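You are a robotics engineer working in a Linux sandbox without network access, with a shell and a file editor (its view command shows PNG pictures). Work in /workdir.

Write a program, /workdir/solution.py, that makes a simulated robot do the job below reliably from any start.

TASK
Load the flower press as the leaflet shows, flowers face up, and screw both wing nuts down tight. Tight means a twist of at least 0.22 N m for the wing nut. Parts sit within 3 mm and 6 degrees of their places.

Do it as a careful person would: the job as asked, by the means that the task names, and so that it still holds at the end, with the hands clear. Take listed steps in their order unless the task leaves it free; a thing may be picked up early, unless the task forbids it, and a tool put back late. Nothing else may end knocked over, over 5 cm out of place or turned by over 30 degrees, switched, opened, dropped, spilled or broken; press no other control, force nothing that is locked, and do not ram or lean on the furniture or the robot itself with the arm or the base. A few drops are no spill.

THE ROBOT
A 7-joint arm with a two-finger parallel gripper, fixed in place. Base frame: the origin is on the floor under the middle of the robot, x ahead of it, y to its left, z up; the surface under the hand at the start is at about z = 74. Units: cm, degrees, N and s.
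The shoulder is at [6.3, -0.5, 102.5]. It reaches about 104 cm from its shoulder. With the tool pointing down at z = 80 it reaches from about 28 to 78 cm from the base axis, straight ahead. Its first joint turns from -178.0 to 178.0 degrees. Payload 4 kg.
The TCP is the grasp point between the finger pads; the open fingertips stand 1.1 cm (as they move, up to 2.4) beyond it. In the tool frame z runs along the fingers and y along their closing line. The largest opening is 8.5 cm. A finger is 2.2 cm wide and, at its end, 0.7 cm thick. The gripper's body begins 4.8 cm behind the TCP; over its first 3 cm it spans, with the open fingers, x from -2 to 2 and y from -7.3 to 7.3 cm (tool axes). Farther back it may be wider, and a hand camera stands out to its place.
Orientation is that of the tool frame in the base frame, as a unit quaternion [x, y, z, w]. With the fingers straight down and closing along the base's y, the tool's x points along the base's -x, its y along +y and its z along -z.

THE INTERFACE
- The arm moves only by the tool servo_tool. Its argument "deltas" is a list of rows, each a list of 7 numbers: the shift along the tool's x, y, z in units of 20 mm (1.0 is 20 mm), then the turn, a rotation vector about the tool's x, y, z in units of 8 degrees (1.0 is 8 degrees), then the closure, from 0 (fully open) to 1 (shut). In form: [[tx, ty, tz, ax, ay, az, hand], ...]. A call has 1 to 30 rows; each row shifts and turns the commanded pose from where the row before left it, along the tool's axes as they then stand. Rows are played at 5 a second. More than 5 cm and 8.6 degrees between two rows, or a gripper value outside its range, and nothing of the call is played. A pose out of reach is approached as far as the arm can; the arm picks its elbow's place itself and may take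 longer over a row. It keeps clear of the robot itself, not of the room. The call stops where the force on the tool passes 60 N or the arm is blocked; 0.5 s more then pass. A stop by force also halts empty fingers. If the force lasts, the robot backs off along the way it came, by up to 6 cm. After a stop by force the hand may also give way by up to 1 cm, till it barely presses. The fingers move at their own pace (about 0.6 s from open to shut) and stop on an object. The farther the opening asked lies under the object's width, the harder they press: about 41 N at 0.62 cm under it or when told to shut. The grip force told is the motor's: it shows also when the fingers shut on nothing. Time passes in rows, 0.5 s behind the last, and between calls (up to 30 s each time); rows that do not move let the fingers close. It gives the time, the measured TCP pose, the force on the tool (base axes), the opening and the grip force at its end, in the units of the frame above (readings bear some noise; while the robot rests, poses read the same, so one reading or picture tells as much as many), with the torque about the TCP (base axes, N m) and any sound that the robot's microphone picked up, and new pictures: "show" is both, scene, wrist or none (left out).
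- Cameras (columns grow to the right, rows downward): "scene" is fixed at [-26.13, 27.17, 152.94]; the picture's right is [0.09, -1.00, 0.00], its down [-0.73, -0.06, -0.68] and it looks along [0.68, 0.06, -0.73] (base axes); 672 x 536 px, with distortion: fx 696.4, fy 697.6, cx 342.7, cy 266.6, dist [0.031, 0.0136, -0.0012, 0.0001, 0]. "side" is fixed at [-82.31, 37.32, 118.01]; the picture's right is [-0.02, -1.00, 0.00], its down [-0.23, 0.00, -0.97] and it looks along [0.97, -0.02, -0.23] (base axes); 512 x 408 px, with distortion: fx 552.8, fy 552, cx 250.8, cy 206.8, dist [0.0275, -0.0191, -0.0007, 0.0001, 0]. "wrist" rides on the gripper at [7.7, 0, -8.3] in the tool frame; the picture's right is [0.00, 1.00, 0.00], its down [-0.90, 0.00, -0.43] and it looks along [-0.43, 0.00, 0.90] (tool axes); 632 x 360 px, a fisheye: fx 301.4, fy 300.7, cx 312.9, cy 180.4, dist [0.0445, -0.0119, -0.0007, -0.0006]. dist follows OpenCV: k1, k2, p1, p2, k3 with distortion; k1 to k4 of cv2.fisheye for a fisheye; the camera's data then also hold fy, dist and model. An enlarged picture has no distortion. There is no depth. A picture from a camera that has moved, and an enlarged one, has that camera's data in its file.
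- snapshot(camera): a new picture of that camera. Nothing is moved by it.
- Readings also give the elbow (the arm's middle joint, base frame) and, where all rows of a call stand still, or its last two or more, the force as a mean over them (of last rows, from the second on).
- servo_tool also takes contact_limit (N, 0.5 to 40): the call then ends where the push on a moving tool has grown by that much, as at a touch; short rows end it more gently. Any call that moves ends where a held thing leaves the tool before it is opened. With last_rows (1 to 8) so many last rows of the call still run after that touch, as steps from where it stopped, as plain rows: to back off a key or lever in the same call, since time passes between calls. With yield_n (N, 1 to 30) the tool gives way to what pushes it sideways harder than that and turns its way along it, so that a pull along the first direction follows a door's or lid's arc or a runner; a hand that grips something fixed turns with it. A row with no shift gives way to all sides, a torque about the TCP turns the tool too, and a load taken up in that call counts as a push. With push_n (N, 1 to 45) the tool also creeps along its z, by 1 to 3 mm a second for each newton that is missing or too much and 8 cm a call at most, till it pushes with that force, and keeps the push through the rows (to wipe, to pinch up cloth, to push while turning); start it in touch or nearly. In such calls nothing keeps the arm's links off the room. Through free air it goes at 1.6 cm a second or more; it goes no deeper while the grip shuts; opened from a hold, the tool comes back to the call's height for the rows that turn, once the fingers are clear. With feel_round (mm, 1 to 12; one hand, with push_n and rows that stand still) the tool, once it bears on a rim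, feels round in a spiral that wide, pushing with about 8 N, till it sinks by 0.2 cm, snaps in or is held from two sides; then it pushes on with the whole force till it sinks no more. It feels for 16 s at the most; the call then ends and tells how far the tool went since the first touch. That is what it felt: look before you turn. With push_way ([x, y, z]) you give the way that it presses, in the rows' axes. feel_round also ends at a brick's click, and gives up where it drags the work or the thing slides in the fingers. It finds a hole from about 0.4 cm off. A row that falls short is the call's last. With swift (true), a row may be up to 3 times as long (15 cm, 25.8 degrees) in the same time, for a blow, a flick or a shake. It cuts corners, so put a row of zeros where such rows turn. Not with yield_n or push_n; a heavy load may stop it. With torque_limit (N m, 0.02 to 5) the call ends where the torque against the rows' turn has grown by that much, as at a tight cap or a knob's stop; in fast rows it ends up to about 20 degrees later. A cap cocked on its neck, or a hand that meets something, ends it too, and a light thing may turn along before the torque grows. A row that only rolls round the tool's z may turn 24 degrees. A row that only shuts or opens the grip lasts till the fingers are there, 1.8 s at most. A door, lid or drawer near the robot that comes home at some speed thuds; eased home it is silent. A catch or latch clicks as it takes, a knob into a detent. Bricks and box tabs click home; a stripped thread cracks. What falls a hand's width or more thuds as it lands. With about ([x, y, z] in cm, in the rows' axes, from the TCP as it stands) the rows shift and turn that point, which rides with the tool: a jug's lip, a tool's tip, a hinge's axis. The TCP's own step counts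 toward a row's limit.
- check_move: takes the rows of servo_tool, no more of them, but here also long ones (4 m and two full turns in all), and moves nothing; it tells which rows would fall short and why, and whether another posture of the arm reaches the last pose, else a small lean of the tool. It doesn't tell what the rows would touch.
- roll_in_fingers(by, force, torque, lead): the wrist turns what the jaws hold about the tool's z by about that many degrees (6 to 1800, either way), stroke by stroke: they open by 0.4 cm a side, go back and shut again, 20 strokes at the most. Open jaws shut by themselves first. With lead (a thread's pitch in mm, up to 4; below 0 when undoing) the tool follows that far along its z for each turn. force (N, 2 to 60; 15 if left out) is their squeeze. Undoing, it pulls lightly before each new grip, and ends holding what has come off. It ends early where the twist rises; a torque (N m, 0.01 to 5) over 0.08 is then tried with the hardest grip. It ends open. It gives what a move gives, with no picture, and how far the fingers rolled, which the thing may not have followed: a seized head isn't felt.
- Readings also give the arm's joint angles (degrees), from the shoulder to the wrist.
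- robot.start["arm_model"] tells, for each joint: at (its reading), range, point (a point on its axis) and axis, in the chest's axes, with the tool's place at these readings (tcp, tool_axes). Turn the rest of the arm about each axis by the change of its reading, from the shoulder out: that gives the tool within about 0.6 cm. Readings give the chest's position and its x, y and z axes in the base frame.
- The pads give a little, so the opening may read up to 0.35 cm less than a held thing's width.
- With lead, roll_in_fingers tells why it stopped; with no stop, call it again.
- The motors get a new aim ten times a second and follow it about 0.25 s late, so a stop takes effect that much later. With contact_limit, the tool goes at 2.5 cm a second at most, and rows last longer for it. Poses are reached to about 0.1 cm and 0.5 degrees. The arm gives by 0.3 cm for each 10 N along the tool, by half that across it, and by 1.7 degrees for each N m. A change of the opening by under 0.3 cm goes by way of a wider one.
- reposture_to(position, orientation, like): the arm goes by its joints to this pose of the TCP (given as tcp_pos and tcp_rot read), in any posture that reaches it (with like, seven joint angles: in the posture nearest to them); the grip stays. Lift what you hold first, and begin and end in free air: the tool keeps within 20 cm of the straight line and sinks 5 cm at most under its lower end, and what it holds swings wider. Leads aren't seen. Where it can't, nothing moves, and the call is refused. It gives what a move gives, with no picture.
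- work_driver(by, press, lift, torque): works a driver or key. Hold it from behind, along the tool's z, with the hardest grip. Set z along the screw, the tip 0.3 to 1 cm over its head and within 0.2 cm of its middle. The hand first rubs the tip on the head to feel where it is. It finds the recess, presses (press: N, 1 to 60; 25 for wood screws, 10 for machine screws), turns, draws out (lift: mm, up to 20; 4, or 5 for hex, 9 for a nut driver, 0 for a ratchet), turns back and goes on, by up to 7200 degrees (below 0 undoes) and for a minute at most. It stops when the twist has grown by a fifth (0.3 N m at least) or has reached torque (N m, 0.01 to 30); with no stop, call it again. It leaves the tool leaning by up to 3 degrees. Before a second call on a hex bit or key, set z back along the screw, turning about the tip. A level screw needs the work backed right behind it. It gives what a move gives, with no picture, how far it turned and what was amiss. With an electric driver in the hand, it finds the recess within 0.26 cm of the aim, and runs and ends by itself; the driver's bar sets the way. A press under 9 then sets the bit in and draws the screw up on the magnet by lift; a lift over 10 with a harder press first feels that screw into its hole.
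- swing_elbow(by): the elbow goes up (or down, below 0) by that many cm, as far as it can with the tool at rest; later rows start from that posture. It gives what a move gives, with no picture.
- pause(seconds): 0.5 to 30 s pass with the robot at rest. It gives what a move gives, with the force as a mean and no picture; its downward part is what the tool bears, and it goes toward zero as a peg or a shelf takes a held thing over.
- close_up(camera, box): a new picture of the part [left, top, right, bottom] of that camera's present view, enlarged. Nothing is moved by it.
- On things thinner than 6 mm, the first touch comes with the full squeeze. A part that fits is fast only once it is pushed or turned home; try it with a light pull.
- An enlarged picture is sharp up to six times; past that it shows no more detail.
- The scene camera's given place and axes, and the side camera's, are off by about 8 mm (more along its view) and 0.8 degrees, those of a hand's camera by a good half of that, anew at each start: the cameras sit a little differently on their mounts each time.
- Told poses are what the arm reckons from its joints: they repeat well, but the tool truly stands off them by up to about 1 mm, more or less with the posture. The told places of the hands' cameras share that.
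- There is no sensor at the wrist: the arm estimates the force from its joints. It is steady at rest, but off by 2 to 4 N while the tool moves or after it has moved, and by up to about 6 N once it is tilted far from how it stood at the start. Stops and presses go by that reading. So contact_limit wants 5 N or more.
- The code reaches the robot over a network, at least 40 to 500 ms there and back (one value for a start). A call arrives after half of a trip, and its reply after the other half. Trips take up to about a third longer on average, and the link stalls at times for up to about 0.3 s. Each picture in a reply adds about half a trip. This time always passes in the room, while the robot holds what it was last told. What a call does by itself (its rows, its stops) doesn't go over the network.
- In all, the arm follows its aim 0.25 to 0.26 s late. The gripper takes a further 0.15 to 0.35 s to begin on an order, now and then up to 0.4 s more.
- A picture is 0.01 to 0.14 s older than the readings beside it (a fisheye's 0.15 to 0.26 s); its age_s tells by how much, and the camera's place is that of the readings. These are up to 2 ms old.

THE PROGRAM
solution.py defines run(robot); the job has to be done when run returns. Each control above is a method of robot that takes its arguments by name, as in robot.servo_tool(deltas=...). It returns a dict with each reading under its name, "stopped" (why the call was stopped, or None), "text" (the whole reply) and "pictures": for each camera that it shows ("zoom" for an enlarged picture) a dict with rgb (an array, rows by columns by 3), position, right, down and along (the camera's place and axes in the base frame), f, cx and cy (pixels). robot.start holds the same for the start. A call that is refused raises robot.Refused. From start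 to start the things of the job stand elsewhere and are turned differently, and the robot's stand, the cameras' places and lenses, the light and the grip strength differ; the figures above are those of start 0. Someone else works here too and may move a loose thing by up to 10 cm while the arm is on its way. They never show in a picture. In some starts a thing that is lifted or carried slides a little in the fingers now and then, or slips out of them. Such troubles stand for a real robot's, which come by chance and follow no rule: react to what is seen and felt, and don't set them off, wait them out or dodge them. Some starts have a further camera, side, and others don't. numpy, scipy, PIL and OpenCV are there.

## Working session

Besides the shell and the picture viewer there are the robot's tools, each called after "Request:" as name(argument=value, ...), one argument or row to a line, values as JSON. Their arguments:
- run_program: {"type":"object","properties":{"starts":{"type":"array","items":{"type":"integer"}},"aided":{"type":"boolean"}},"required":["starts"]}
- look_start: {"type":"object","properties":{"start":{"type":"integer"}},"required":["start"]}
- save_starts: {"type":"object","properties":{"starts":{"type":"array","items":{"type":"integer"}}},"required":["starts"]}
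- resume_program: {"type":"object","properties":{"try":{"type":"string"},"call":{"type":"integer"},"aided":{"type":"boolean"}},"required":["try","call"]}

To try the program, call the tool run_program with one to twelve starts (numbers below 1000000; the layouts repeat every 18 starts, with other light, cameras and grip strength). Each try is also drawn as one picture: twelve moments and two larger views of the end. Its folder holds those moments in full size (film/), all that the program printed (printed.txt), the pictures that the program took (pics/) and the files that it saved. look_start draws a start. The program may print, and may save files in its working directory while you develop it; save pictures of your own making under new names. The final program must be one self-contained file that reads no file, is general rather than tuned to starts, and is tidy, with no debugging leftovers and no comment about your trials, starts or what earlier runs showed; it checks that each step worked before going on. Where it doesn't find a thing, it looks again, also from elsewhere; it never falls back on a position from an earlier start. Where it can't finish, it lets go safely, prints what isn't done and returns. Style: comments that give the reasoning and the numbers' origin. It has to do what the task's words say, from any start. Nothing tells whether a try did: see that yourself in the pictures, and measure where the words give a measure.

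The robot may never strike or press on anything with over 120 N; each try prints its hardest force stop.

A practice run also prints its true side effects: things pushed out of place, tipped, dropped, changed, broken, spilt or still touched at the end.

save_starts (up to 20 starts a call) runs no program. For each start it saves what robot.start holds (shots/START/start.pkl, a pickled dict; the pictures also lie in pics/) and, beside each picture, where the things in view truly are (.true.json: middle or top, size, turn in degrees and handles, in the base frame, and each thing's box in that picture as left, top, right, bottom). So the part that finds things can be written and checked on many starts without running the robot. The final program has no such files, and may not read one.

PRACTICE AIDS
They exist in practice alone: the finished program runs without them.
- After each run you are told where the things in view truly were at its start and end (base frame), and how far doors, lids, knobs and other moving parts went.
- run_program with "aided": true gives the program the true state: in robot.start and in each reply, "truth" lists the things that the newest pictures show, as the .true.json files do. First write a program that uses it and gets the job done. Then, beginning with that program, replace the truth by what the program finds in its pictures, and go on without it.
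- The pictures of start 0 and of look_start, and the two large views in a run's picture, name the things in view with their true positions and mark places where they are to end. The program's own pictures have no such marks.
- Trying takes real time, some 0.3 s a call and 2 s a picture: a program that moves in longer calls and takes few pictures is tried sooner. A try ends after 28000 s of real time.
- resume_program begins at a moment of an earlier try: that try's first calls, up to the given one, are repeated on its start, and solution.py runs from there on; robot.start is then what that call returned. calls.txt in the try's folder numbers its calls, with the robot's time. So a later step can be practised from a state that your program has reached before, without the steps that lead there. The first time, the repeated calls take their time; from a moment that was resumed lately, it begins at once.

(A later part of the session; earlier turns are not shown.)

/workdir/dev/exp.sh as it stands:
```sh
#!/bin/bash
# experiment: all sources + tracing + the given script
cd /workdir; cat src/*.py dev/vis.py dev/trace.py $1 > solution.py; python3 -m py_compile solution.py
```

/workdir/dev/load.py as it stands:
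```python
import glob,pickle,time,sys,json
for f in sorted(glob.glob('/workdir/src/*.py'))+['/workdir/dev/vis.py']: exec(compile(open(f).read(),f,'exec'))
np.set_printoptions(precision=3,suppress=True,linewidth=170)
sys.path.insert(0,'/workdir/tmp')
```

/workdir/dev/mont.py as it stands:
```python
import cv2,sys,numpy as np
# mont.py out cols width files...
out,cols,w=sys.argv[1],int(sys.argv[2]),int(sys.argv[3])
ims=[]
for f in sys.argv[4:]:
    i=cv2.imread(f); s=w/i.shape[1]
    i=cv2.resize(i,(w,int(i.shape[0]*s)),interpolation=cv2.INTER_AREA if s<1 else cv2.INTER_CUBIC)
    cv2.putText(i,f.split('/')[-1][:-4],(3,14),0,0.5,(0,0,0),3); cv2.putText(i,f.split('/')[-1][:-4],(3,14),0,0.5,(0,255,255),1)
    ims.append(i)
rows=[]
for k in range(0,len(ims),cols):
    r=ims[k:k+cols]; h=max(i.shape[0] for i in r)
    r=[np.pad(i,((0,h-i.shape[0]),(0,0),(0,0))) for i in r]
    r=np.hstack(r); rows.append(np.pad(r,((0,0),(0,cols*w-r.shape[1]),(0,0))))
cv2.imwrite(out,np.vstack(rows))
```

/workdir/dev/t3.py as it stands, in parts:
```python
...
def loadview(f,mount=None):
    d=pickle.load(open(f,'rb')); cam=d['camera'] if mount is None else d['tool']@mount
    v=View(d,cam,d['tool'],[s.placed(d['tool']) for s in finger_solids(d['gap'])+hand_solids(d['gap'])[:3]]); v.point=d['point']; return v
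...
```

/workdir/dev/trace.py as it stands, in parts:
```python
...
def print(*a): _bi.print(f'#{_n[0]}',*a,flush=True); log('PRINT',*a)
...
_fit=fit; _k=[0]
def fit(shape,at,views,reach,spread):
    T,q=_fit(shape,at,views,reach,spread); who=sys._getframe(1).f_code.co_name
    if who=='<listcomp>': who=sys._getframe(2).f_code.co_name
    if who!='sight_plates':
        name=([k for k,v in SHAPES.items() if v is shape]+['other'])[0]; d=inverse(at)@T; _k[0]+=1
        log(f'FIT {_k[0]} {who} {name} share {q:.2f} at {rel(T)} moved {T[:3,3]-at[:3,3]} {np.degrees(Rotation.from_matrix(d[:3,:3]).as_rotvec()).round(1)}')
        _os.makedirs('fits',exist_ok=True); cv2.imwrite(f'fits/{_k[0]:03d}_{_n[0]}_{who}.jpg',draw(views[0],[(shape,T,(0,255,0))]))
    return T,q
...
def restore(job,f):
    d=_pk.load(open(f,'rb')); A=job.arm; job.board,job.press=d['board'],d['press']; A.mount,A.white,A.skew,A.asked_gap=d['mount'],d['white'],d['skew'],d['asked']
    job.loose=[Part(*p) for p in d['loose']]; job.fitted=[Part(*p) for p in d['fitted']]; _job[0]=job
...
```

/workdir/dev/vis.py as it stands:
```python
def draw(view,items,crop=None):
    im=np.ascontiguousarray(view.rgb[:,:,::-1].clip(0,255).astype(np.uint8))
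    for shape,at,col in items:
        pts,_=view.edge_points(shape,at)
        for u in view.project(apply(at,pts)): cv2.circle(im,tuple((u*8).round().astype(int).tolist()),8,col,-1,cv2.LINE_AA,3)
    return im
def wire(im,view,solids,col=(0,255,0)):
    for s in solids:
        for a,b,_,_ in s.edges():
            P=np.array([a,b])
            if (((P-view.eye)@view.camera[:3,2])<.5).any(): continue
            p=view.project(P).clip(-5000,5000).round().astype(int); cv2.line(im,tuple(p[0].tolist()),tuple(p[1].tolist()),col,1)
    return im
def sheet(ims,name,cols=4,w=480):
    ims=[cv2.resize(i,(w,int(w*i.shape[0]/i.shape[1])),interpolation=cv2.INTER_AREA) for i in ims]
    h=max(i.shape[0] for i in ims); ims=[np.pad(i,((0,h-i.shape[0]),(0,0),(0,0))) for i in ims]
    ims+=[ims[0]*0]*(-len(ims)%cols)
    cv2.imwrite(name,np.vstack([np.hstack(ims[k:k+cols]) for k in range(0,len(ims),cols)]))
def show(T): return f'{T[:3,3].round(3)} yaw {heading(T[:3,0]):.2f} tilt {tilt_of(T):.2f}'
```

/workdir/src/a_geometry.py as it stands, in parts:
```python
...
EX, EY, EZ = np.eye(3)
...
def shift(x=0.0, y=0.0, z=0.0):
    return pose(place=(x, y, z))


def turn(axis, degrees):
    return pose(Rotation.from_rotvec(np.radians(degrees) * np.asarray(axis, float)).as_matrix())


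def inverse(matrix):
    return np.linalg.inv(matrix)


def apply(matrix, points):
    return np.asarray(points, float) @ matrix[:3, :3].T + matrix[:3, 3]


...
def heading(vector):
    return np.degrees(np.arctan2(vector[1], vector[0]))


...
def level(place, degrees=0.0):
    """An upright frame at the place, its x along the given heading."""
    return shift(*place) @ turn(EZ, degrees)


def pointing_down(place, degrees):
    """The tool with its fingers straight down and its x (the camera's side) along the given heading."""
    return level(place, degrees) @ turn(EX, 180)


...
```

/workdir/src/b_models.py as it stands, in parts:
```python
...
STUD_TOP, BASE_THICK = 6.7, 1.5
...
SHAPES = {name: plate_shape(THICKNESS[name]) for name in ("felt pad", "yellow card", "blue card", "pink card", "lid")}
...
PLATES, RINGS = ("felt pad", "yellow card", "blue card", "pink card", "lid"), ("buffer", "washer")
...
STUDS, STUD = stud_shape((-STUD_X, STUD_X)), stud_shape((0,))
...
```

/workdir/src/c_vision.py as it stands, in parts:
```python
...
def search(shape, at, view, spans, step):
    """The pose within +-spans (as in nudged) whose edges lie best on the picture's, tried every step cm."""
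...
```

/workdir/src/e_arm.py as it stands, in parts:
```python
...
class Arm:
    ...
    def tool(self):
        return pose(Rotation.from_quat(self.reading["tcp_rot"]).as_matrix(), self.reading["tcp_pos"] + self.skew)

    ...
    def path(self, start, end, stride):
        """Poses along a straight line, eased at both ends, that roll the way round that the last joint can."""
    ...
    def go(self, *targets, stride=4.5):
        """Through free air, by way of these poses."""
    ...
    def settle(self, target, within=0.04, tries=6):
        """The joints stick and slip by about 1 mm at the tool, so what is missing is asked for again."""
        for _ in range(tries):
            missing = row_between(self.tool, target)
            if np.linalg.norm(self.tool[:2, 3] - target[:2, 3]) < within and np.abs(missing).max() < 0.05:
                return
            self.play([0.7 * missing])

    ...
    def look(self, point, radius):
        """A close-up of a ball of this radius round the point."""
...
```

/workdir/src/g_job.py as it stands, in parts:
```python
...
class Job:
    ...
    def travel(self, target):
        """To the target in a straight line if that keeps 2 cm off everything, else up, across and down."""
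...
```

```bash
cd /workdir && sed -n '/#246/,/#335/p' runs/007_start4/trace.txt | cut -c1-230; cat tmp/tr.py; python3 tmp/tr.py 4
```

```text
   #246 look r=9
FIT 77 check_seated other share 0.75 at [0.012 0.017 0.04 ] yaw 0.36 tilt 0.00 moved [0.046 0.015 0.   ] [0.  0.  0.4]
FIT 78 check_seated lid share 0.86 at [0.043 0.054 3.876] yaw 0.35 tilt 0.21 moved [ 0.047  0.004 -0.163] [-0.  -0.2 -0. ]
>> fit_next cpu 87
>> take cpu 87
GRASP buffer w 1.91 open 3.01 tool [3.057 5.695 2.627] yaw 90.00 tilt 179.77 roll -6 in hand [ 0.    -0.     2.509] yaw 90.00 tilt 180.00 next 0.0
   #247 t390.1 grip n=1  p[47.89, 34.17, 88.94] F[1.2, 0.4, -2.0] T[-0.13, 0.12, 0.12] gap 3.0 0.0 j[15, 80, -11, 61, 105]  ['mean force: [1.15, 0.7, -1.93]']
   #248 t393.9 follow n=15  p[52.66, 37.48, 80.71] F[-0.6, 0.0, 0.7] T[-0.03, -0.05, 0.11] gap 3.0 0.0 j[36, 70, -32, 64, 27]  
   #249 look r=2.0353864013014658
FIT 79 take buffer share 0.82 at [3.016 5.706 0.109] yaw 0.00 tilt 0.23 moved [-0.017  0.046 -0.009] [ 0. -0. -0.]
   #250 t396.3 follow n=8 {'contact_limit': 7} p[52.69, 37.48, 77.92] F[-0.6, 1.0, 0.9] T[-0.26, 0.04, 0.16] gap 3.0 0.0 j[34, 71, -33, 61, 27]  
   #251 t397.1 settle n=1  p[52.66, 37.49, 77.84] F[-0.5, 0.6, 0.0] T[-0.21, -0.07, 0.13] gap 3.0 0.0 j[35, 72, -33, 60, 27]  
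   #252 t398.1 grip n=1  p[52.68, 37.46, 77.85] F[0.8, 0.6, -0.3] T[-0.23, 0.14, 0.1] gap 1.75 6.0 j[34, 72, -33, 60, 28]  ['mean force: [0.16, 0.59, -0.23]']
   #253 t399.9 follow n=6  p[52.67, 37.52, 80.85] F[0.2, 0.3, -1.1] T[-0.07, -0.01, -0.01] gap 1.75 2.4 j[35, 71, -32, 63, 27]  
>> thread_on -5.9 cpu 88
   #254 t402.4 follow n=8  p[42.29, 39.81, 86.68] F[0.1, 1.1, 1.1] T[-0.18, -0.01, 0.06] gap 1.75 1.9 j[39, 83, -30, 63, 20]  
   #255 look r=3.2
FIT 80 look_in_hand buffer share 0.97 at [-5.854 -0.099  8.669] yaw 0.36 tilt 1.09 moved [-0.011 -0.115 -0.27 ] [-0.8  0.   0. ]
FIT 81 thread_on other share 0.78 at [-5.891  0.048  0.04 ] yaw 0.36 tilt 0.00 moved [0.046 0.051 0.   ] [ 0.  0. -0.]
   #256 t403.9 follow n=3  p[42.37, 39.9, 85.05] F[0.0, 0.0, -0.1] T[-0.05, 0.11, 0.1] gap 1.75 2.0 j[38, 85, -31, 59, 21]  
   #257 t405.9 follow n=7 {'contact_limit': 7} p[42.34, 39.8, 83.74] F[1.0, 0.9, 2.0] T[-0.17, 0.18, 0.23] gap 1.75 1.9 j[37, 86, -31, 58, 22]  
   #258 look r=3.2
FIT 82 look_in_hand buffer share 0.91 at [-5.819  0.026  5.753] yaw 0.30 tilt 0.15 moved [ 0.059  0.013 -0.016] [0.  0.1 0. ]
   #259 t407.1 follow n=2 {'contact_limit': 7} p[42.39, 39.89, 83.1] F[1.6, -0.3, 1.3] T[-0.09, 0.49, 0.19] gap 1.75 1.8 j[37, 86, -31, 57, 22]  
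   #260 t408.3 grip n=1  p[42.41, 39.89, 83.11] F[2.5, -0.1, 0.7] T[-0.09, 0.43, 0.08] gap 3.04 0.1 j[37, 85, -32, 58, 22]  ['mean force: [1.95, -0.16, 0.97]']
   #261 t409.9 follow n=5  p[42.43, 39.91, 86.12] F[-0.7, 1.1, 0.0] T[-0.16, -0.02, -0.07] gap 3.04 0.0 j[37, 84, -30, 61, 20]  
>> check_seated buffer -5.9 cpu 89
   #262 t411.5 grip n=1  p[42.42, 39.91, 86.09] F[-0.8, 0.9, 0.5] T[-0.11, -0.08, -0.06] gap 8.47 0.0 j[37, 84, -30, 61, 20]  ['mean force: [-0.7, 0.86, 0.35]']
   #263 t412.7 follow n=2  p[40.92, 38.4, 88.92] F[0.4, 1.9, -0.3] T[-0.3, 0.09, 0.06] gap 8.47 0.1 j[40, 86, -28, 64, 20]  
   #264 look r=3
FIT 83 check_seated buffer share 0.86 at [-5.861  0.058  4.814] yaw 0.36 tilt 0.22 moved [ 0.028 -0.015 -0.225] [-0.2  0.1  0. ]
>> fit_next cpu 89
>> take cpu 89
GRASP buffer w 1.91 open 3.01 tool [7.346 8.37  2.794] yaw 129.97 tilt 172.87 roll -49 in hand [-0.083  0.     2.55 ] yaw -75.31 tilt 167.97 next 0.0
   #265 t415.0 grip n=1  p[40.94, 38.41, 88.88] F[0.1, 1.2, -0.9] T[-0.24, 0.0, 0.07] gap 3.0 0.0 j[40, 86, -28, 64, 20]  ['mean force: [0.18, 1.32, -0.89]']
   #266 t417.6 follow n=9  p[57.72, 36.06, 81.02] F[0.7, 1.0, 0.8] T[-0.25, 0.12, 0.05] gap 3.0 0.0 j[23, 67, -29, 61, 70]  
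   #267 look r=2.0353864013014658
FIT 84 take buffer share 0.38 at [7.067 8.535 0.246] yaw -154.81 tilt 5.20 moved [-0.039  0.082 -0.007] [0. 0. 0.]
!! take: the buffer is no longer where it was
!! fit_next: the buffer is no longer where it was
PRINT Trying again: the buffer is no longer where it was.
>> recover 0 cpu 90
   #268 t419.0 grip n=1  p[57.7, 36.06, 81.02] F[0.5, 1.6, 1.2] T[-0.35, 0.08, 0.07] gap 4.22 0.0 j[23, 67, -29, 61, 70]  ['mean force: [0.67, 1.51, 0.95]']
   #269 t420.6 follow n=5  p[57.65, 35.98, 84.07] F[0.7, 0.9, -0.4] T[-0.12, 0.08, -0.06] gap 4.22 0.1 j[23, 66, -27, 64, 69]  
>> survey 0 cpu 90
   #270 t422.0 grip n=1  p[57.65, 35.97, 84.05] F[0.5, 0.7, -0.2] T[-0.05, 0.06, -0.05] gap 8.51 0.0 j[23, 66, -27, 64, 69]  ['mean force: [0.46, 0.78, -0.17]']
   #271 t424.4 follow n=8  p[41.53, 30.72, 98.15] F[0.0, -1.0, -0.9] T[0.13, 0.06, 0.04] gap 8.51 0.2 j[42, 88, -20, 72, 23]  
   #272 look r=30
   #273 t428.2 follow n=14  p[50.01, 23.49, 98.25] F[-0.2, 0.3, -1.0] T[-0.24, -0.01, 0.01] gap 8.51 0.0 j[21, 81, -10, 72, 115]  
   #274 look r=30
   #275 t431.9 follow n=14  p[53.49, 15.87, 98.09] F[-1.0, 0.3, -0.9] T[-0.21, -0.16, 0.05] gap 8.51 0.1 j[43, 82, -23, 74, 46]  
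   #276 look r=30
   #277 t435.7 follow n=14  p[54.25, 19.24, 98.23] F[-0.1, 0.8, 0.0] T[-0.19, -0.04, -0.05] gap 8.51 0.1 j[65, 77, -38, 84, -37]  
   #278 look r=30
   #279 t438.4 follow n=9  p[34.43, 39.22, 98.16] F[0.0, -2.0, 1.2] T[0.25, -0.06, 0.1] gap 8.51 0.1 j[70, 85, -38, 82, -66]  
   #280 look r=30
   #281 t442.2 follow n=14  p[26.71, 42.74, 98.12] F[1.4, 0.7, -1.2] T[-0.1, 0.31, 0.09] gap 8.51 0.0 j[49, 87, -24, 73, 2]  
   #282 look r=30
   #283 t446.0 follow n=14  p[30.33, 43.39, 98.16] F[0.0, 0.1, 0.1] T[-0.17, 0.09, 0.04] gap 8.51 0.2 j[26, 82, -13, 72, 85]  
   #284 look r=30
>> inspect buffer 0 cpu 92
   #285 t449.7 follow n=10  p[53.23, 34.4, 84.13] F[-0.1, 1.7, 0.3] T[-0.38, -0.04, 0.16] gap 8.51 0.0 j[36, 73, -30, 65, 60]  
   #286 look r=3.5
   #287 t451.3 follow n=3  p[59.96, 32.47, 84.34] F[-0.1, 0.2, 0.6] T[-0.09, -0.04, -0.01] gap 8.51 0.1 j[36, 60, -31, 72, 61]  
   #288 look r=3.5
FIT 85 inspect buffer share 0.77 at [ 7.22   8.475 -0.056] yaw 37.19 tilt 1.26 moved [-0.018 -0.005 -0.014] [-2.5  1.2 -0. ]
FIT 86 inspect buffer share 0.78 at [ 7.22   8.475 -0.057] yaw -53.69 tilt 1.23 moved [-0.009  0.022 -0.013] [-1.3  1.6  0. ]
FIT 87 inspect buffer share 0.34 at [7.222 8.224 0.049] yaw 75.25 tilt 41.21 moved [ 0.015 -0.058 -0.042] [-6.5  4.8  0.3]
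FIT 88 inspect buffer share 0.31 at [7.471 8.405 0.104] yaw 154.63 tilt 40.84 moved [-0.011 -0.009 -0.016] [ 3.3  1.2 -0. ]
FIT 89 inspect buffer share 0.30 at [7.228 8.215 0.092] yaw 100.70 tilt 45.42 moved [-0.01   0.056 -0.018] [ 5.9 -5.5 -0.1]
FIT 90 inspect buffer share 0.77 at [ 7.22   8.475 -0.056] yaw 37.19 tilt 1.26 moved [-0.018 -0.005 -0.014] [-2.5  1.2 -0. ]
>> fit_next cpu 93
>> take cpu 93
GRASP buffer w 1.91 open 3.01 tool [7.095 8.253 2.486] yaw 59.99 tilt 173.00 roll 21 in hand [-0.057  0.     2.555] yaw 60.26 tilt 171.77 next 0.0
   #289 t453.7 grip n=1  p[59.95, 32.47, 84.36] F[0.3, -0.2, 0.5] T[0.0, 0.01, 0.06] gap 3.04 0.1 j[36, 60, -31, 72, 61]  ['mean force: [0.08, -0.08, 0.52]']
   #290 t456.7 follow n=11  p[56.9, 36.3, 80.61] F[-0.6, 0.9, 1.1] T[-0.27, -0.11, 0.05] gap 3.04 0.0 j[48, 74, -45, 60, 7]  
   #291 look r=2.0353864013014658
FIT 91 take buffer share 0.84 at [ 7.102  8.448 -0.054] yaw -0.01 tilt 1.23 moved [-0.102  0.064  0.003] [ 0. -0. -0.]
   #292 t459.3 follow n=9 {'contact_limit': 7} p[57.28, 36.44, 77.76] F[-0.6, 0.8, 1.2] T[-0.17, 0.04, 0.13] gap 3.04 0.0 j[47, 74, -46, 57, 8]  
   #293 t460.1 settle n=1  p[57.25, 36.56, 77.69] F[-0.1, 1.0, 0.8] T[-0.23, 0.02, 0.11] gap 3.04 0.0 j[47, 73, -46, 57, 8]  
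   #294 t460.9 settle n=1  p[57.27, 36.43, 77.7] F[0.4, 2.3, 0.7] T[-0.38, 0.17, 0.04] gap 3.04 0.0 j[47, 74, -46, 57, 8]  
   #295 t461.7 settle n=1  p[57.27, 36.44, 77.7] F[0.3, 2.2, 0.6] T[-0.35, 0.14, 0.03] gap 3.04 0.0 j[47, 74, -46, 57, 8]  
   #296 t462.5 settle n=1  p[57.17, 36.49, 77.72] F[0.4, 0.7, 2.1] T[-0.23, -0.09, 0.04] gap 3.04 0.6 j[46, 74, -46, 57, 8]  
   #297 t463.3 settle n=1  p[57.16, 36.5, 77.71] F[-0.3, 0.8, 2.9] T[-0.27, -0.08, 0.02] gap 3.04 0.3 j[47, 74, -46, 57, 8]  
   #298 t464.1 settle n=1  p[57.19, 36.48, 77.7] F[-2.1, 1.2, 3.7] T[-0.15, -0.1, 0.05] gap 3.04 0.7 j[47, 73, -46, 57, 7]  
   #299 t465.3 grip n=1  p[57.29, 36.51, 77.76] F[-1.1, 1.4, 4.8] T[-0.11, 0.0, 0.07] gap 1.86 4.7 j[47, 73, -46, 58, 7]  ['mean force: [-1.63, 1.14, 4.55]']
   #300 t467.1 follow n=6  p[57.28, 36.49, 80.54] F[0.0, 0.6, 1.1] T[-0.21, 0.13, -0.13] gap 1.86 4.3 j[48, 72, -44, 60, 6]  
>> thread_on 5.9 cpu 94
   #301 t469.4 follow n=7  p[50.51, 31.39, 86.75] F[1.0, 0.2, -0.6] T[-0.04, 0.14, 0.01] gap 1.86 3.8 j[52, 92, -40, 54, 11]  
   #302 look r=3.2
FIT 92 look_in_hand buffer share 0.97 at [5.995 0.052 9.056] yaw 0.38 tilt 1.57 moved [-0.014 -0.054  0.115] [ 0.3 -1.4 -0. ]
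FIT 93 thread_on other share 0.54 at [5.992 0.09  0.04 ] yaw 0.36 tilt 0.00 moved [ 0.035 -0.082  0.   ] [ 0.  0. -0.]
   #303 t471.4 follow n=5  p[50.6, 31.37, 84.68] F[-0.9, 1.2, 0.8] T[-0.24, -0.12, 0.05] gap 1.86 4.5 j[50, 92, -43, 54, 14]  
   #304 t473.4 follow n=7 {'contact_limit': 7} p[50.57, 31.43, 83.59] F[0.9, 0.6, 3.4] T[-0.13, 0.18, 0.16] gap 1.82 3.8 j[49, 92, -44, 53, 14]  
   #305 look r=3.2
FIT 94 look_in_hand buffer share 0.59 at [ 6.02  -0.033  6.272] yaw 2.37 tilt 22.43 moved [-0.062 -0.166  0.334] [-22.6   1.9   2.4]
FIT 95 look_in_hand buffer share 0.58 at [ 6.024 -0.062  6.295] yaw -0.30 tilt 25.39 moved [ 0.097 -0.011  0.329] [-3.4  1.4 -0.1]
   #306 t475.3 follow n=5  p[50.56, 31.36, 85.93] F[0.4, 0.1, 0.3] T[-0.12, 0.13, -0.01] gap 1.79 2.6 j[51, 91, -42, 56, 12]  
   #307 t477.7 follow n=7  p[50.05, 31.1, 86.09] F[-0.3, 2.0, 1.0] T[-0.31, 0.05, -0.01] gap 1.79 2.8 j[34, 117, -77, 19, 49]  
   #308 look r=3.2
FIT 96 look_in_hand buffer share 0.68 at [5.92  0.184 9.045] yaw 0.18 tilt 4.96 moved [0.014 0.047 0.095] [ 3.   3.9 -0.5]
FIT 97 thread_on other share 0.07 at [5.987 0.067 0.04 ] yaw 0.36 tilt 0.00 moved [-0.02  -0.013  0.   ] [ 0.  0. -0.]
   #309 t479.3 follow n=3  p[49.99, 31.13, 84.18] F[1.2, -0.1, 0.9] T[-0.11, 0.14, 0.2] gap 1.79 2.7 j[38, 115, -71, 18, 42]  
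   #310 t480.1 settle n=1  p[50.06, 31.13, 84.15] F[0.6, 0.3, 0.3] T[-0.17, 0.0, 0.21] gap 1.79 2.5 j[38, 115, -71, 17, 42]  
   #311 t481.9 follow n=6 {'contact_limit': 7} p[49.98, 31.14, 83.22] F[1.5, 1.1, 1.6] T[-0.33, 0.36, 0.17] gap 1.75 1.7 j[34, 116, -75, 16, 46] stopped in row 6: the held thing left the tool; the commanded pose is now the measure
   #312 t483.5 follow n=5  p[50.01, 31.13, 85.75] F[0.3, 1.0, 1.3] T[-0.33, 0.16, -0.01] gap 1.75 1.4 j[41, 115, -66, 20, 38]  
   #313 t485.2 follow n=4  p[50.03, 31.16, 86.03] F[0.5, 0.8, 1.1] T[-0.21, 0.17, 0.05] gap 1.75 1.5 j[42, 114, -65, 21, 37]  
   #314 look r=3.2
FIT 98 look_in_hand buffer share 0.43 at [6.041 0.356 9.043] yaw 1.91 tilt 25.86 moved [0.232 0.127 0.074] [25.8 -1.9  1.8]
FIT 99 look_in_hand buffer share 0.34 at [5.73  0.067 6.597] yaw 0.54 tilt 13.31 moved [-0.179  0.149 -1.088] [ 3.3 -0.1 -0.1]
!! thread_on: the buffer does not show in the hand
!! fit_next: the buffer does not show in the hand
PRINT Trying again: the buffer does not show in the hand.
>> recover 1 cpu 96
   #315 t486.8 grip n=1  p[50.03, 31.17, 86.04] F[0.6, 0.9, 0.9] T[-0.18, 0.18, 0.06] gap 2.93 0.1 j[42, 114, -65, 21, 37]  ['mean force: [0.51, 0.79, 0.93]']
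   #316 t488.4 follow n=5  p[49.98, 31.17, 89.0] F[0.9, 0.7, -0.8] T[-0.14, 0.09, 0.06] gap 2.93 0.1 j[48, 113, -58, 25, 29]  
>> survey 1 cpu 96
   #317 t490.0 grip n=1  p[49.98, 31.16, 88.98] F[0.7, 0.6, -0.4] T[-0.15, 0.06, 0.04] gap 8.51 0.0 j[48, 113, -58, 25, 29]  ['mean force: [0.83, 0.59, -0.59]']
   #318 t492.4 follow n=8  p[40.78, 24.4, 98.22] F[-0.2, 0.9, -0.4] T[-0.24, 0.0, 0.06] gap 8.51 0.2 j[58, 97, -23, 70, 33]  
   #319 look r=30
   #320 t496.2 follow n=14  p[49.29, 17.24, 98.11] F[0.4, 2.6, 0.6] T[-0.49, 0.18, 0.09] gap 8.51 0.1 j[34, 88, -16, 70, 128]  
   #321 look r=30
   #322 t499.9 follow n=14  p[52.74, 9.46, 98.27] F[-1.1, 1.3, -0.6] T[-0.35, -0.01, 0.0] gap 8.51 0.0 j[57, 86, -28, 76, 59]  
   #323 look r=30
   #324 t503.7 follow n=14  p[53.56, 13.03, 98.07] F[-0.6, 0.0, -0.2] T[-0.13, -0.04, -0.02] gap 8.51 0.1 j[78, 84, -44, 86, -24]  
   #325 look r=30
   #326 t506.5 follow n=9  p[33.67, 32.8, 98.22] F[0.8, 0.6, 1.3] T[-0.19, 0.05, 0.07] gap 8.51 0.1 j[91, 96, -45, 86, -50]  
   #327 look r=30
   #328 t510.2 follow n=14  p[26.06, 36.33, 98.33] F[-0.1, 0.8, -0.7] T[-0.08, -0.04, 0.02] gap 8.51 0.1 j[79, 99, -35, 77, 21]  
   #329 look r=30
   #330 t514.0 follow n=14  p[29.45, 37.1, 98.19] F[-1.6, -0.4, -1.1] T[-0.05, -0.28, 0.01] gap 8.51 0.0 j[54, 94, -23, 71, 100]  
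   #331 look r=30
>> inspect buffer 1 cpu 98
   #332 t518.5 follow n=14  p[50.72, 29.91, 84.19] F[-0.3, 0.3, 0.8] T[-0.17, 0.04, 0.19] gap 8.51 0.1 j[62, 85, -50, 71, 48]  
   #333 look r=3.5
   #334 t520.4 follow n=5  p[55.6, 25.0, 84.34] F[-1.9, 2.5, 0.2] T[-0.49, -0.19, 0.1] gap 8.51 0.1 j[62, 81, -51, 73, 54]  
   #335 look r=3.5
import json,pickle,numpy as np,sys
def things(i):
    th={}
    for c in ['scene','wrist','side']:
        try:
          for t in json.load(open(f'/workdir/shots/{i}/pics/000_{c}.true.json'))['things']:
            k=(t['name'],tuple(t['centre']))
            th[k]=t
        except FileNotFoundError: pass
    return list(th.values())
def frame(th):
    b=[t for t in th if t['name']=='blue flower card'][0]
    l=[t for t in th if t['name']=='pink flower card'][0]
    a=np.radians(b['yaw'])
    v=np.array(l['centre'][:2])-b['centre'][:2]
    if -np.sin(a)*v[0]+np.cos(a)*v[1]<0: a+=np.pi
    R=np.array([[np.cos(a),np.sin(a)],[-np.sin(a),np.cos(a)]])
    o=np.array(b['centre'][:2])-R.T@[22.5,-17.8]
    return o,a,R
if __name__=='__main__':
  for i in map(int,sys.argv[1:]):
    th=things(i); o,a,R=frame(th)
    print('==',i,'base',o.round(1),round(np.degrees(a)), 'robot in base frame',np.round(R@-o,1), len(th), [t['name'] for t in th if t['name'].startswith('press')])
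    for t in sorted(th,key=lambda t:t['name']):
        p=R@(np.array(t['centre'][:2])-o)
        if i==2 or t['name'] in('wing nut','rubber buffer'):
            print('   ',t['name'],np.round(p,1),t['centre'],'r=%.0f'%np.hypot(t['centre'][0]-6,t['centre'][1]),t['size'],round((t['yaw']-np.degrees(a)+180)%360-180),t['tilt'],t['foot_top_z'])
== 4 base [46.3 35.7] -45 robot in base frame [ -7.5 -58. ] 14 ['press lid']
    rubber buffer [7.2 8.5] [57.4, 36.6, 75.6] r=63 [1.9, 1.9, 0.8] -81 0 [75.2, 76.0]
    rubber buffer [3.1 5.7] [52.5, 37.5, 75.6] r=60 [1.9, 1.9, 0.8] -155 0 [75.2, 76.0]
    wing nut [-11.5  -4.6] [34.9, 40.6, 76.1] r=50 [3.4, 1.3, 1.8] -6 0 [75.2, 77.0]
    wing nut [ -8.6 -20.6] [25.6, 27.2, 76.1] r=34 [3.4, 1.3, 1.8] 134 0 [75.2, 77.0]
```

View /workdir/runs/007_start4/film.png

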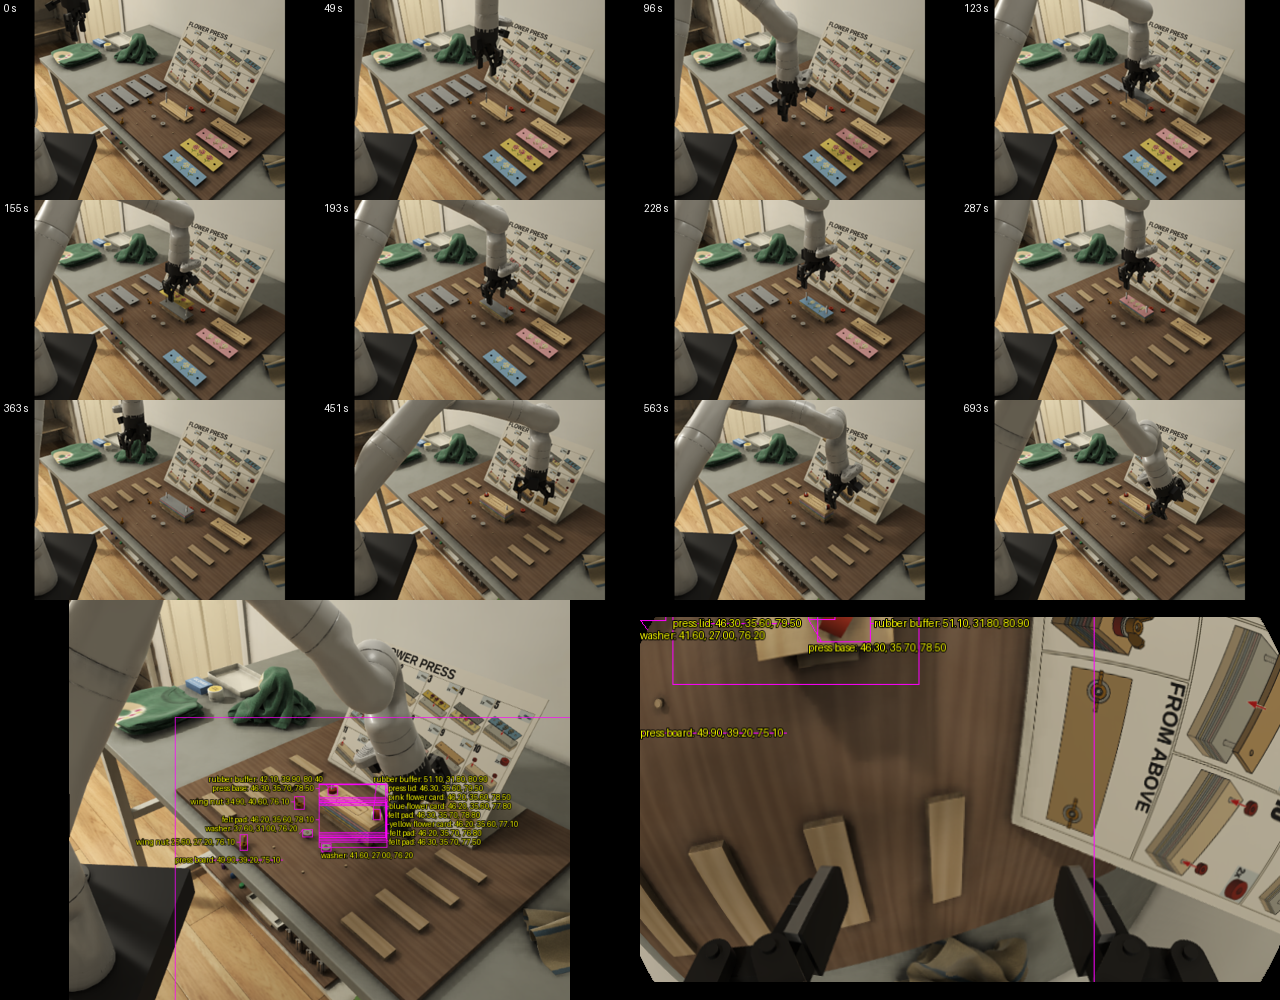

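```bash
cd /workdir && ls runs/007_start4/fits | sed -n '79,99p' | tr '\n' ' '; python3 dev/mont.py tmp/m.png 3 632 runs/007_start4/fits/079_* runs/007_start4/fits/080_* runs/007_start4/fits/082_* runs/007_start4/fits/084_* runs/007_start4/fits/091_* runs/007_start4/fits/092_*; cat dev/t3.py | head -30
```

```text
079_249_take.jpg 080_255_look_in_hand.jpg 081_255_thread_on.jpg 082_258_look_in_hand.jpg 083_264_check_seated.jpg 084_267_take.jpg 085_288_inspect.jpg 086_288_inspect.jpg 087_288_inspect.jpg 088_288_inspect.jpg 089_288_inspect.jpg 090_288_inspect.jpg 091_291_take.jpg 092_302_look_in_hand.jpg 093_302_thread_on.jpg 094_305_look_in_hand.jpg 095_305_look_in_hand.jpg 096_308_look_in_hand.jpg 097_308_thread_on.jpg 098_314_look_in_hand.jpg 099_314_look_in_hand.jpg exec(open('/workdir/dev/load.py').read())
def loadview(f,mount=None):
    d=pickle.load(open(f,'rb')); cam=d['camera'] if mount is None else d['tool']@mount
    v=View(d,cam,d['tool'],[s.placed(d['tool']) for s in finger_solids(d['gap'])+hand_solids(d['gap'])[:3]]); v.point=d['point']; return v
if __name__=='__main__':
  ims=[]
  for f in ['3/views/0019','3/views/0021','10/views/0002','11/views/0002','13/views/0002','7/views/0002','10/views/0006','11/views/0006']:
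    v=loadview(f'runs/005_start{f}.pkl'); r,g,b=np.moveaxis(cv2.GaussianBlur(v.rgb,(0,0),.8)+8,2,0)
    ims+= [draw(v,[]), cv2.applyColorMap((((g-b)/(g+b)).clip(0,1)*255).astype(np.uint8),cv2.COLORMAP_TURBO), cv2.applyColorMap((((r-g)/(r+g)).clip(0,1)*255).astype(np.uint8),cv2.COLORMAP_TURBO)]
  bar=cv2.applyColorMap(np.tile(np.linspace(0,255,632).astype(np.uint8),(30,1)),cv2.COLORMAP_TURBO); bar[:,::63]=0; ims[1][-30:]=bar
  sheet(ims,'tmp/m.png',6,300)
```

View /workdir/tmp/m.png

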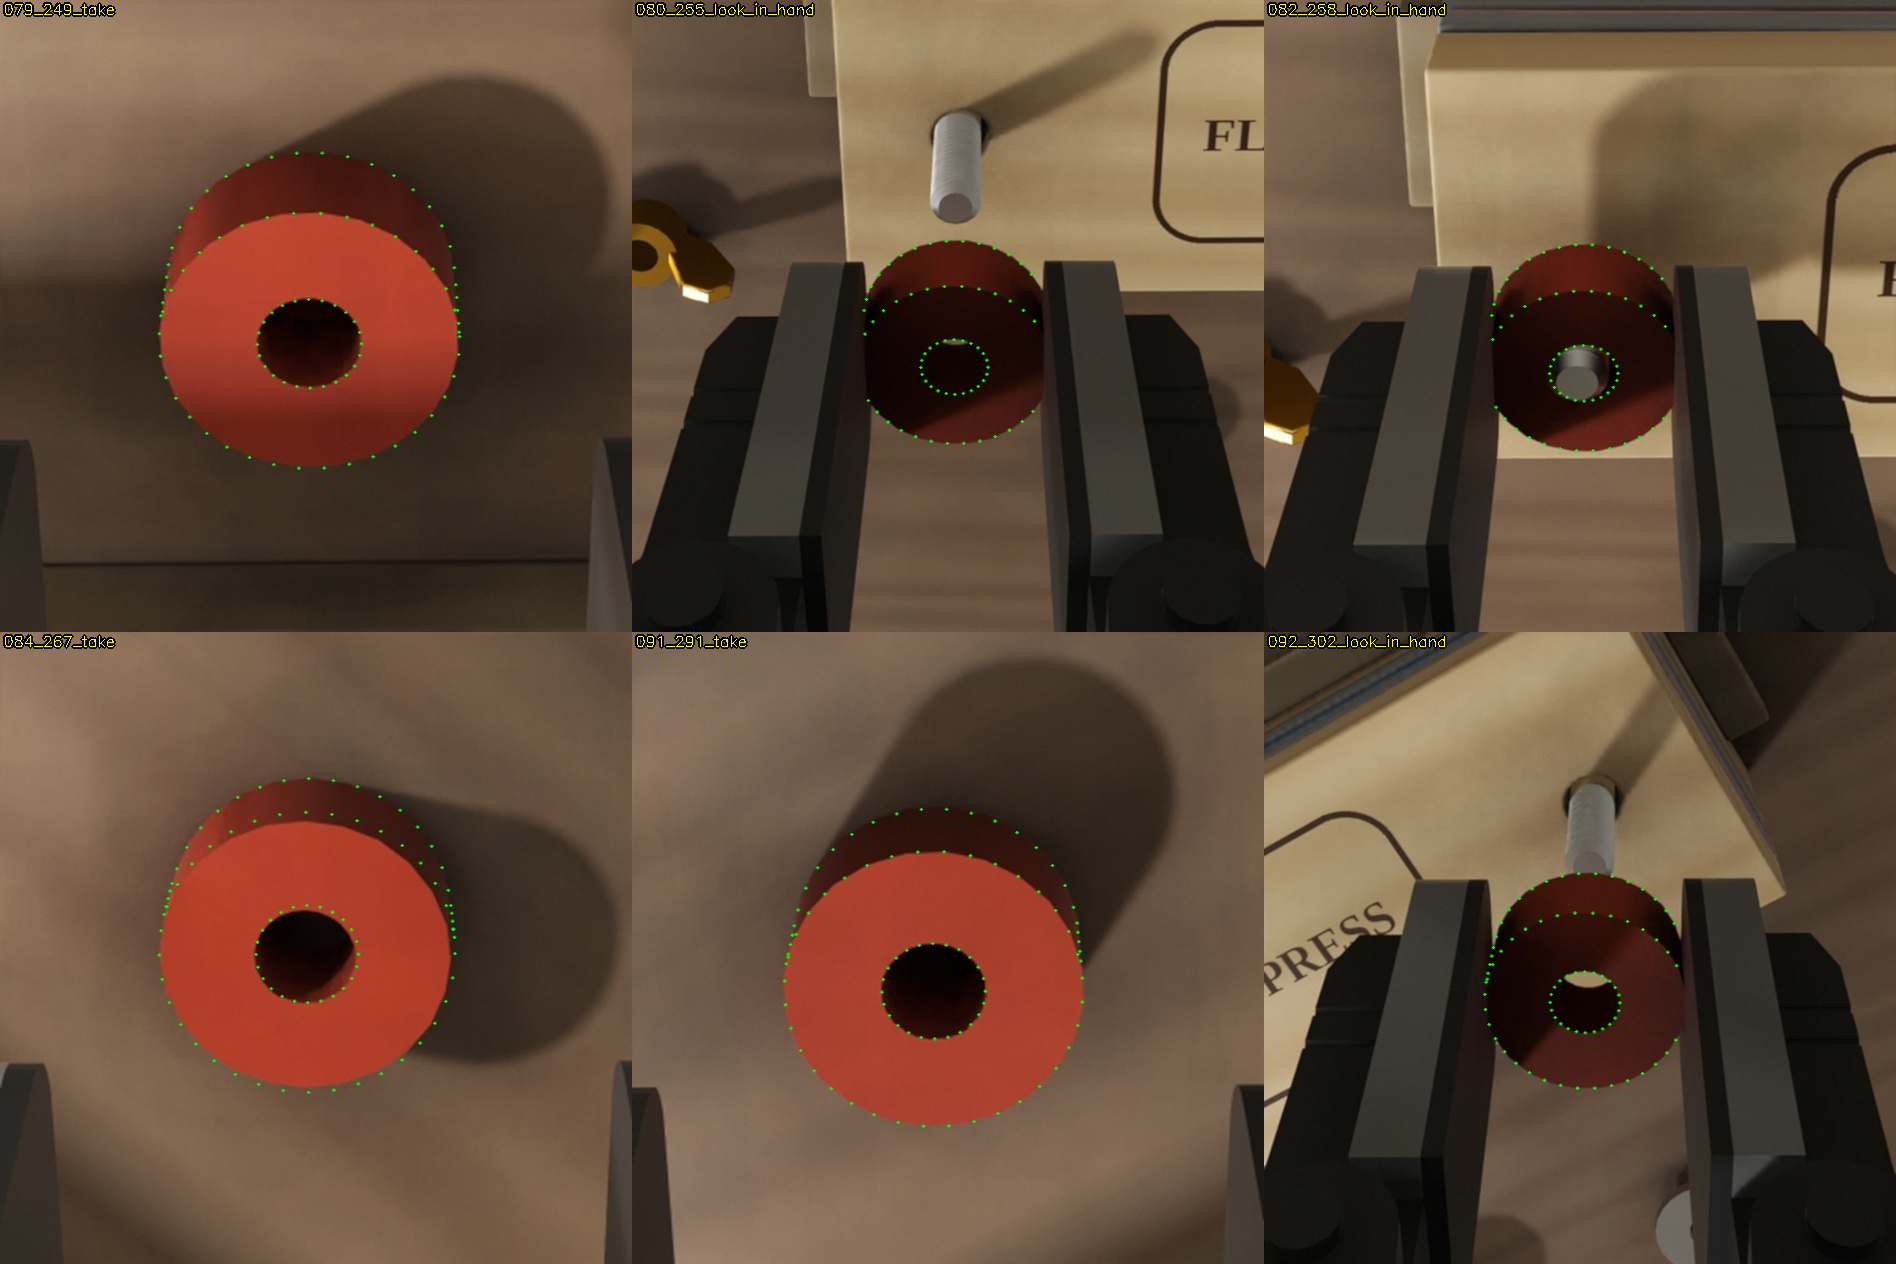

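```bash
cd /workdir && grep -n 'FIT.*inspect\|look r=3.5\|MOUNT\|find_studs' runs/007_start4/trace.txt | head -70 | cut -c1-150 | awk 'NR<=60' | grep -v 'share 0.[0-4]'; cat > dev/t6.py <<'E'
exec(open('/workdir/dev/t3.py').read().split("if __name__")[0])
R='/workdir/runs/007_start4/'
S=pickle.load(open(R+'state_46.pkl','rb')); B=S['board']
for f in sorted(glob.glob(R+'views/*.pkl')):
    v=loadview(f); n=int(f[-8:-4])
    if v.f<700 or not (n<47 or n in (249,267,286,288,291)): continue
    for name,at in S['loose']:
        if name in PLATES or np.linalg.norm(at[:3,3]-v.point)>1.5: continue
        T=level(at[:3,3],heading(at[:3,0]))
        T=search(SHAPES[name],T,v,[.3,.3,0,0,0,0],.05)
        for _ in range(2): T,q=fit(SHAPES[name],T,[v],.15,[1,1,1,20,20,20*(name=='wing nut')])
        print(n,name,f'{q:.2f}',show(inverse(B)@T),'| tool',show(inverse(B)@v.tool),round(v.f))
E
python3 dev/t6.py
```

```text
18:MOUNT [4, 3, 4, 2, 6, 3, 4, 4, 3] [ 7.94  0.31 -8.3 ] [ 0.502 -0.006  0.323] 0.2042578643265074
32:>> find_studs 0 cpu 46
37:FIT 10 find_studs other share 0.78 at [-0.068  0.006  0.04 ] yaw 0.05 tilt 0.00 moved [-0.001  0.01   0.04 ] [0.  0.  0.1]
40:   #24 look r=3.5
42:   #26 look r=3.5
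43:FIT 11 inspect buffer share 0.93 at [3.063 5.683 0.117] yaw 29.18 tilt 0.48 moved [0.016 0.001 0.002] [-0.5 -2.  -0. ]
45:FIT 13 inspect buffer share 0.96 at [3.062 5.686 0.118] yaw -115.87 tilt 0.23 moved [-0.088 -0.103 -0.096] [ 10.4 -16.9  -0. ]
48:FIT 16 inspect buffer share 0.93 at [3.063 5.683 0.117] yaw 29.18 tilt 0.48 moved [0.016 0.001 0.002] [-0.5 -2.  -0. ]
51:   #28 look r=3.5
53:   #30 look r=3.5
57:FIT 20 inspect buffer share 0.56 at [7.153 8.506 0.253] yaw 41.22 tilt 5.20 moved [ 0.041 -0.044 -0.012] [-4.4 -6.5 -0.2]
59:FIT 22 inspect buffer share 0.56 at [7.153 8.506 0.253] yaw 41.22 tilt 5.20 moved [ 0.041 -0.044 -0.012] [-4.4 -6.5 -0.2]
62:   #32 look r=3.5
64:   #34 look r=3.5
65:FIT 23 inspect washer share 0.99 at [-2.84  -9.553  0.935] yaw 45.18 tilt 0.31 moved [ 0.006 -0.001 -0.05 ] [0.2 0.2 0. ]
68:   #36 look r=3.5
70:   #38 look r=3.5
71:FIT 24 inspect washer share 0.63 at [ 2.794 -9.58   0.94 ] yaw 45.21 tilt 0.18 moved [-0.038  0.007 -0.047] [0.2 0.  0. ]
74:   #40 look r=3.5
76:   #42 look r=3.5
77:FIT 25 inspect wing nut share 0.88 at [-11.568  -4.716  -0.14 ] yaw -6.03 tilt 0.52 moved [ 0.028 -0.014 -0.135] [ 2.1 -1.5  0.2]
78:FIT 26 inspect wing nut share 0.88 at [-11.567  -4.716  -0.138] yaw -6.03 tilt 0.51 moved [-0.014  0.023 -0.103] [ 1.1  3.5 -0.1]
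81:FIT 29 inspect wing nut share 0.88 at [-11.567  -4.716  -0.138] yaw -6.02 tilt 0.49 moved [ 0.017 -0.014 -0.079] [ 0.6 -0.3 -0.5]
82:FIT 30 inspect wing nut share 0.88 at [-11.567  -4.715  -0.137] yaw 173.96 tilt 0.51 moved [ 0.04  -0.062 -0.101] [-0.   3.5  0.8]
85:   #44 look r=3.5
87:   #46 look r=3.5
88:FIT 31 inspect wing nut share 0.91 at [ -8.624 -20.78    0.006] yaw 134.28 tilt 0.53 moved [0.109 0.022 0.142] [-3.  -5.6 -1. ]
89:FIT 32 inspect wing nut share 0.91 at [ -8.624 -20.78    0.007] yaw 134.27 tilt 0.52 moved [ 0.108 -0.128  0.119] [-3.2  4.1  1.1]
90:FIT 33 inspect wing nut share 0.91 at [ -8.624 -20.78    0.007] yaw 134.28 tilt 0.54 moved [ 0.095 -0.117  0.074] [-3.5  4.4  0.9]
91:FIT 34 inspect wing nut share 0.91 at [ -8.624 -20.78    0.006] yaw -45.72 tilt 0.53 moved [ 0.06  -0.212  0.065] [  0.6 -10.2   1.7]
93:FIT 36 inspect wing nut share 0.91 at [ -8.624 -20.78    0.007] yaw 134.28 tilt 0.54 moved [ 0.095 -0.117  0.074] [-3.5  4.4  0.9]
444:   #286 look r=3.5
446:   #288 look r=3.5
447:FIT 85 inspect buffer share 0.77 at [ 7.22   8.475 -0.056] yaw 37.19 tilt 1.26 moved [-0.018 -0.005 -0.014] [-2.5  1.2 -0. ]
448:FIT 86 inspect buffer share 0.78 at [ 7.22   8.475 -0.057] yaw -53.69 tilt 1.23 moved [-0.009  0.022 -0.013] [-1.3  1.6  0. ]
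452:FIT 90 inspect buffer share 0.77 at [ 7.22   8.475 -0.056] yaw 37.19 tilt 1.26 moved [-0.018 -0.005 -0.014] [-2.5  1.2 -0. ]
516:   #333 look r=3.5
518:   #335 look r=3.5
522:   #337 look r=3.5
524:   #339 look r=3.5
550:   #358 look r=3.5
552:   #360 look r=3.5Traceback (most recent call last):
  File "/workdir/dev/t6.py", line 1, in <module>
    exec(open('/workdir/dev/t3.py').read().split("if __name__")[0])
    ~~~~^^^^^^^^^^^^^^^^^^^^^^^^^^^^^^^^^^^^^^^^^^^^^^^^^^^^^^^^^^^
  File "<string>", line 1, in <module>
  File "<string>", line 2, in <module>
  File "/workdir/src/h_nuts.py", line 4
    def find_nut(self, x, guess):
IndentationError: unexpected indent
```

```bash
cd /workdir && cat > dev/load.py <<'E'
import glob,pickle,time,sys,json
_src=''.join(open(f).read() for f in sorted(glob.glob('/workdir/src/*.py'))+['/workdir/dev/vis.py'])
open('/workdir/tmp/all.py','w').write(_src)
exec(compile(_src,'/workdir/tmp/all.py','exec'))
np.set_printoptions(precision=3,suppress=True,linewidth=170)
sys.path.insert(0,'/workdir/tmp')
E
python3 dev/t6.py
```

```text
24 buffer 0.95 [3.073 5.661 0.053] yaw -0.00 tilt 0.41 | tool [-0.564  2.235  9.106] yaw 89.98 tilt 179.70 1451
26 buffer 0.98 [3.036 5.667 0.019] yaw 0.00 tilt 0.23 | tool [6.583 2.243 9.056] yaw 89.98 tilt 179.73 1445
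28 buffer 0.94 [7.167 8.479 0.084] yaw -154.81 tilt 0.54 | tool [3.662 5.132 9.053] yaw 89.97 tilt 179.73 1454
30 buffer 0.99 [7.081 8.534 0.061] yaw -154.81 tilt 0.27 | tool [10.694  5.128  9.155] yaw 90.48 tilt 179.67 1440
32 washer 1.00 [-2.837 -9.552  0.934] yaw -0.00 tilt 0.36 | tool [-8.079 -8.18   9.107] yaw 29.77 tilt 179.76 1466
34 washer 1.00 [-2.842 -9.555  0.94 ] yaw -0.00 tilt 0.21 | tool [ -4.558 -14.434   9.052] yaw 30.28 tilt 179.68 1444
36 washer 1.00 [ 2.846 -9.525  1.013] yaw 0.00 tilt 0.33 | tool [-2.106 -8.29   9.046] yaw 29.79 tilt 179.57 1460
38 washer 1.00 [ 2.796 -9.581  0.947] yaw 0.00 tilt 0.20 | tool [  1.184 -14.474   9.022] yaw 30.22 tilt 179.79 1444
40 wing nut 0.93 [-11.538  -4.68    0.003] yaw -5.86 tilt 0.49 | tool [-16.437  -3.301   9.047] yaw 30.05 tilt 179.71 1452
42 wing nut 0.85 [-11.505  -4.732   0.075] yaw -6.03 tilt 0.79 | tool [-12.774  -9.467   9.092] yaw 30.04 tilt 179.78 1455
44 wing nut 0.92 [ -8.624 -20.778   0.021] yaw 134.27 tilt 0.62 | tool [-13.451 -19.447   9.102] yaw 30.03 tilt 179.81 1452
46 wing nut 0.92 [ -8.628 -20.775  -0.006] yaw 134.28 tilt 0.25 | tool [ -9.883 -25.572   9.126] yaw 30.06 tilt 179.49 1439
249 buffer 1.00 [3.011 5.654 0.013] yaw 0.00 tilt 0.05 | tool [3.05  5.68  5.514] yaw 90.00 tilt 179.44 2327
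267 buffer 0.97 [ 7.105  8.472 -0.021] yaw -154.81 tilt 0.18 | tool [7.634 8.287 5.794] yaw 130.23 tilt 173.08 2319
286 buffer 0.94 [7.197 8.487 0.064] yaw -154.81 tilt 0.32 | tool [5.604 3.932 8.941] yaw 120.34 tilt 179.84 1455
288 buffer 0.99 [7.236 8.541 0.078] yaw -154.80 tilt 0.32 | tool [11.773  7.353  9.118] yaw 119.95 tilt 179.87 1446
291 buffer 0.98 [ 7.119  8.474 -0.016] yaw -154.81 tilt 0.08 | tool [6.898 7.903 5.386] yaw 59.74 tilt 173.10 2327
```

```bash
cd /workdir && cat >> dev/trace.py <<'E'
def resumed(robot,start,state):
    class P:
        def __getattr__(s,k): return getattr(robot,k)
    p=P(); p.start=_pk.load(open(f'/workdir/shots/{start}/start.pkl','rb'))
    job=Job(p); restore(job,f'/workdir/runs/{state}.pkl'); job.arm.reading=robot.pause(seconds=0.5); return job
E
cat > dev/e3.py <<'E'
def _run(robot):
    job=resumed(robot,4,'007_start4/state_264'); arm=job.arm
    base=pointing_down(apply(job.press,(5.9,0,STUD_TOP+4.7)),heading(job.press[:3,0])+90)
    job.travel(base)
    def meas(tag):
        v=arm.look(apply(job.press,(5.9,0,STUD_TOP-.5)),3.2)
        at=search(STUD,job.press@shift(5.9),v,[.2,.2,0,0,0,0],.04)
        at,q=_fit(STUD,at,[v],.08,[1,1,0,0,0,0])
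        l,ql=_fit(SHAPES['lid'],job.press@shift(z=3.85),[v],.2,[1,1,1,0,0,3])
        print(tag,'stud',(inverse(job.press)@at)[:2,3],f'{q:.2f}','lid',(inverse(job.press)@l@shift(5.9))[:3,3],f'{ql:.2f}','tool',(inverse(job.press)@v.tool)[:3,3],v.tool[:3,3]-arm.tool[:3,3],v.picture.get('age_s'))
    meas('first'); meas('again')
    for d in [(2,0,0),(-2,0,0),(0,2,0),(0,-2,0),(0,0,3),(0,0,-2)]:
        arm.go(shift(*d)@base); arm.go(base); meas(d)
    arm.go(shift(z=-1)@base,stride=1); meas('down1')
    arm.go(shift(z=-1.9)@base,stride=1); meas('down1.9'); arm.settle(shift(z=-1.9)@base); meas('settled')
    for w in (40,80,-40,-80):
        arm.go(base@turn(EZ,w)); meas(f'roll {w}')
E
dev/exp.sh dev/e3.py; head -3 runs/007_start4/calls.txt | cut -c1-150; sed -n '262,267p' runs/007_start4/calls.txt | cut -c1-150
```

```text
1 2.2 s servo_tool
2 4.7 s servo_tool
3 4.8 s close_up
262 411.5 s servo_tool
263 412.7 s servo_tool
264 412.8 s close_up
265 415.0 s servo_tool
266 417.6 s servo_tool
267 417.7 s close_up
```

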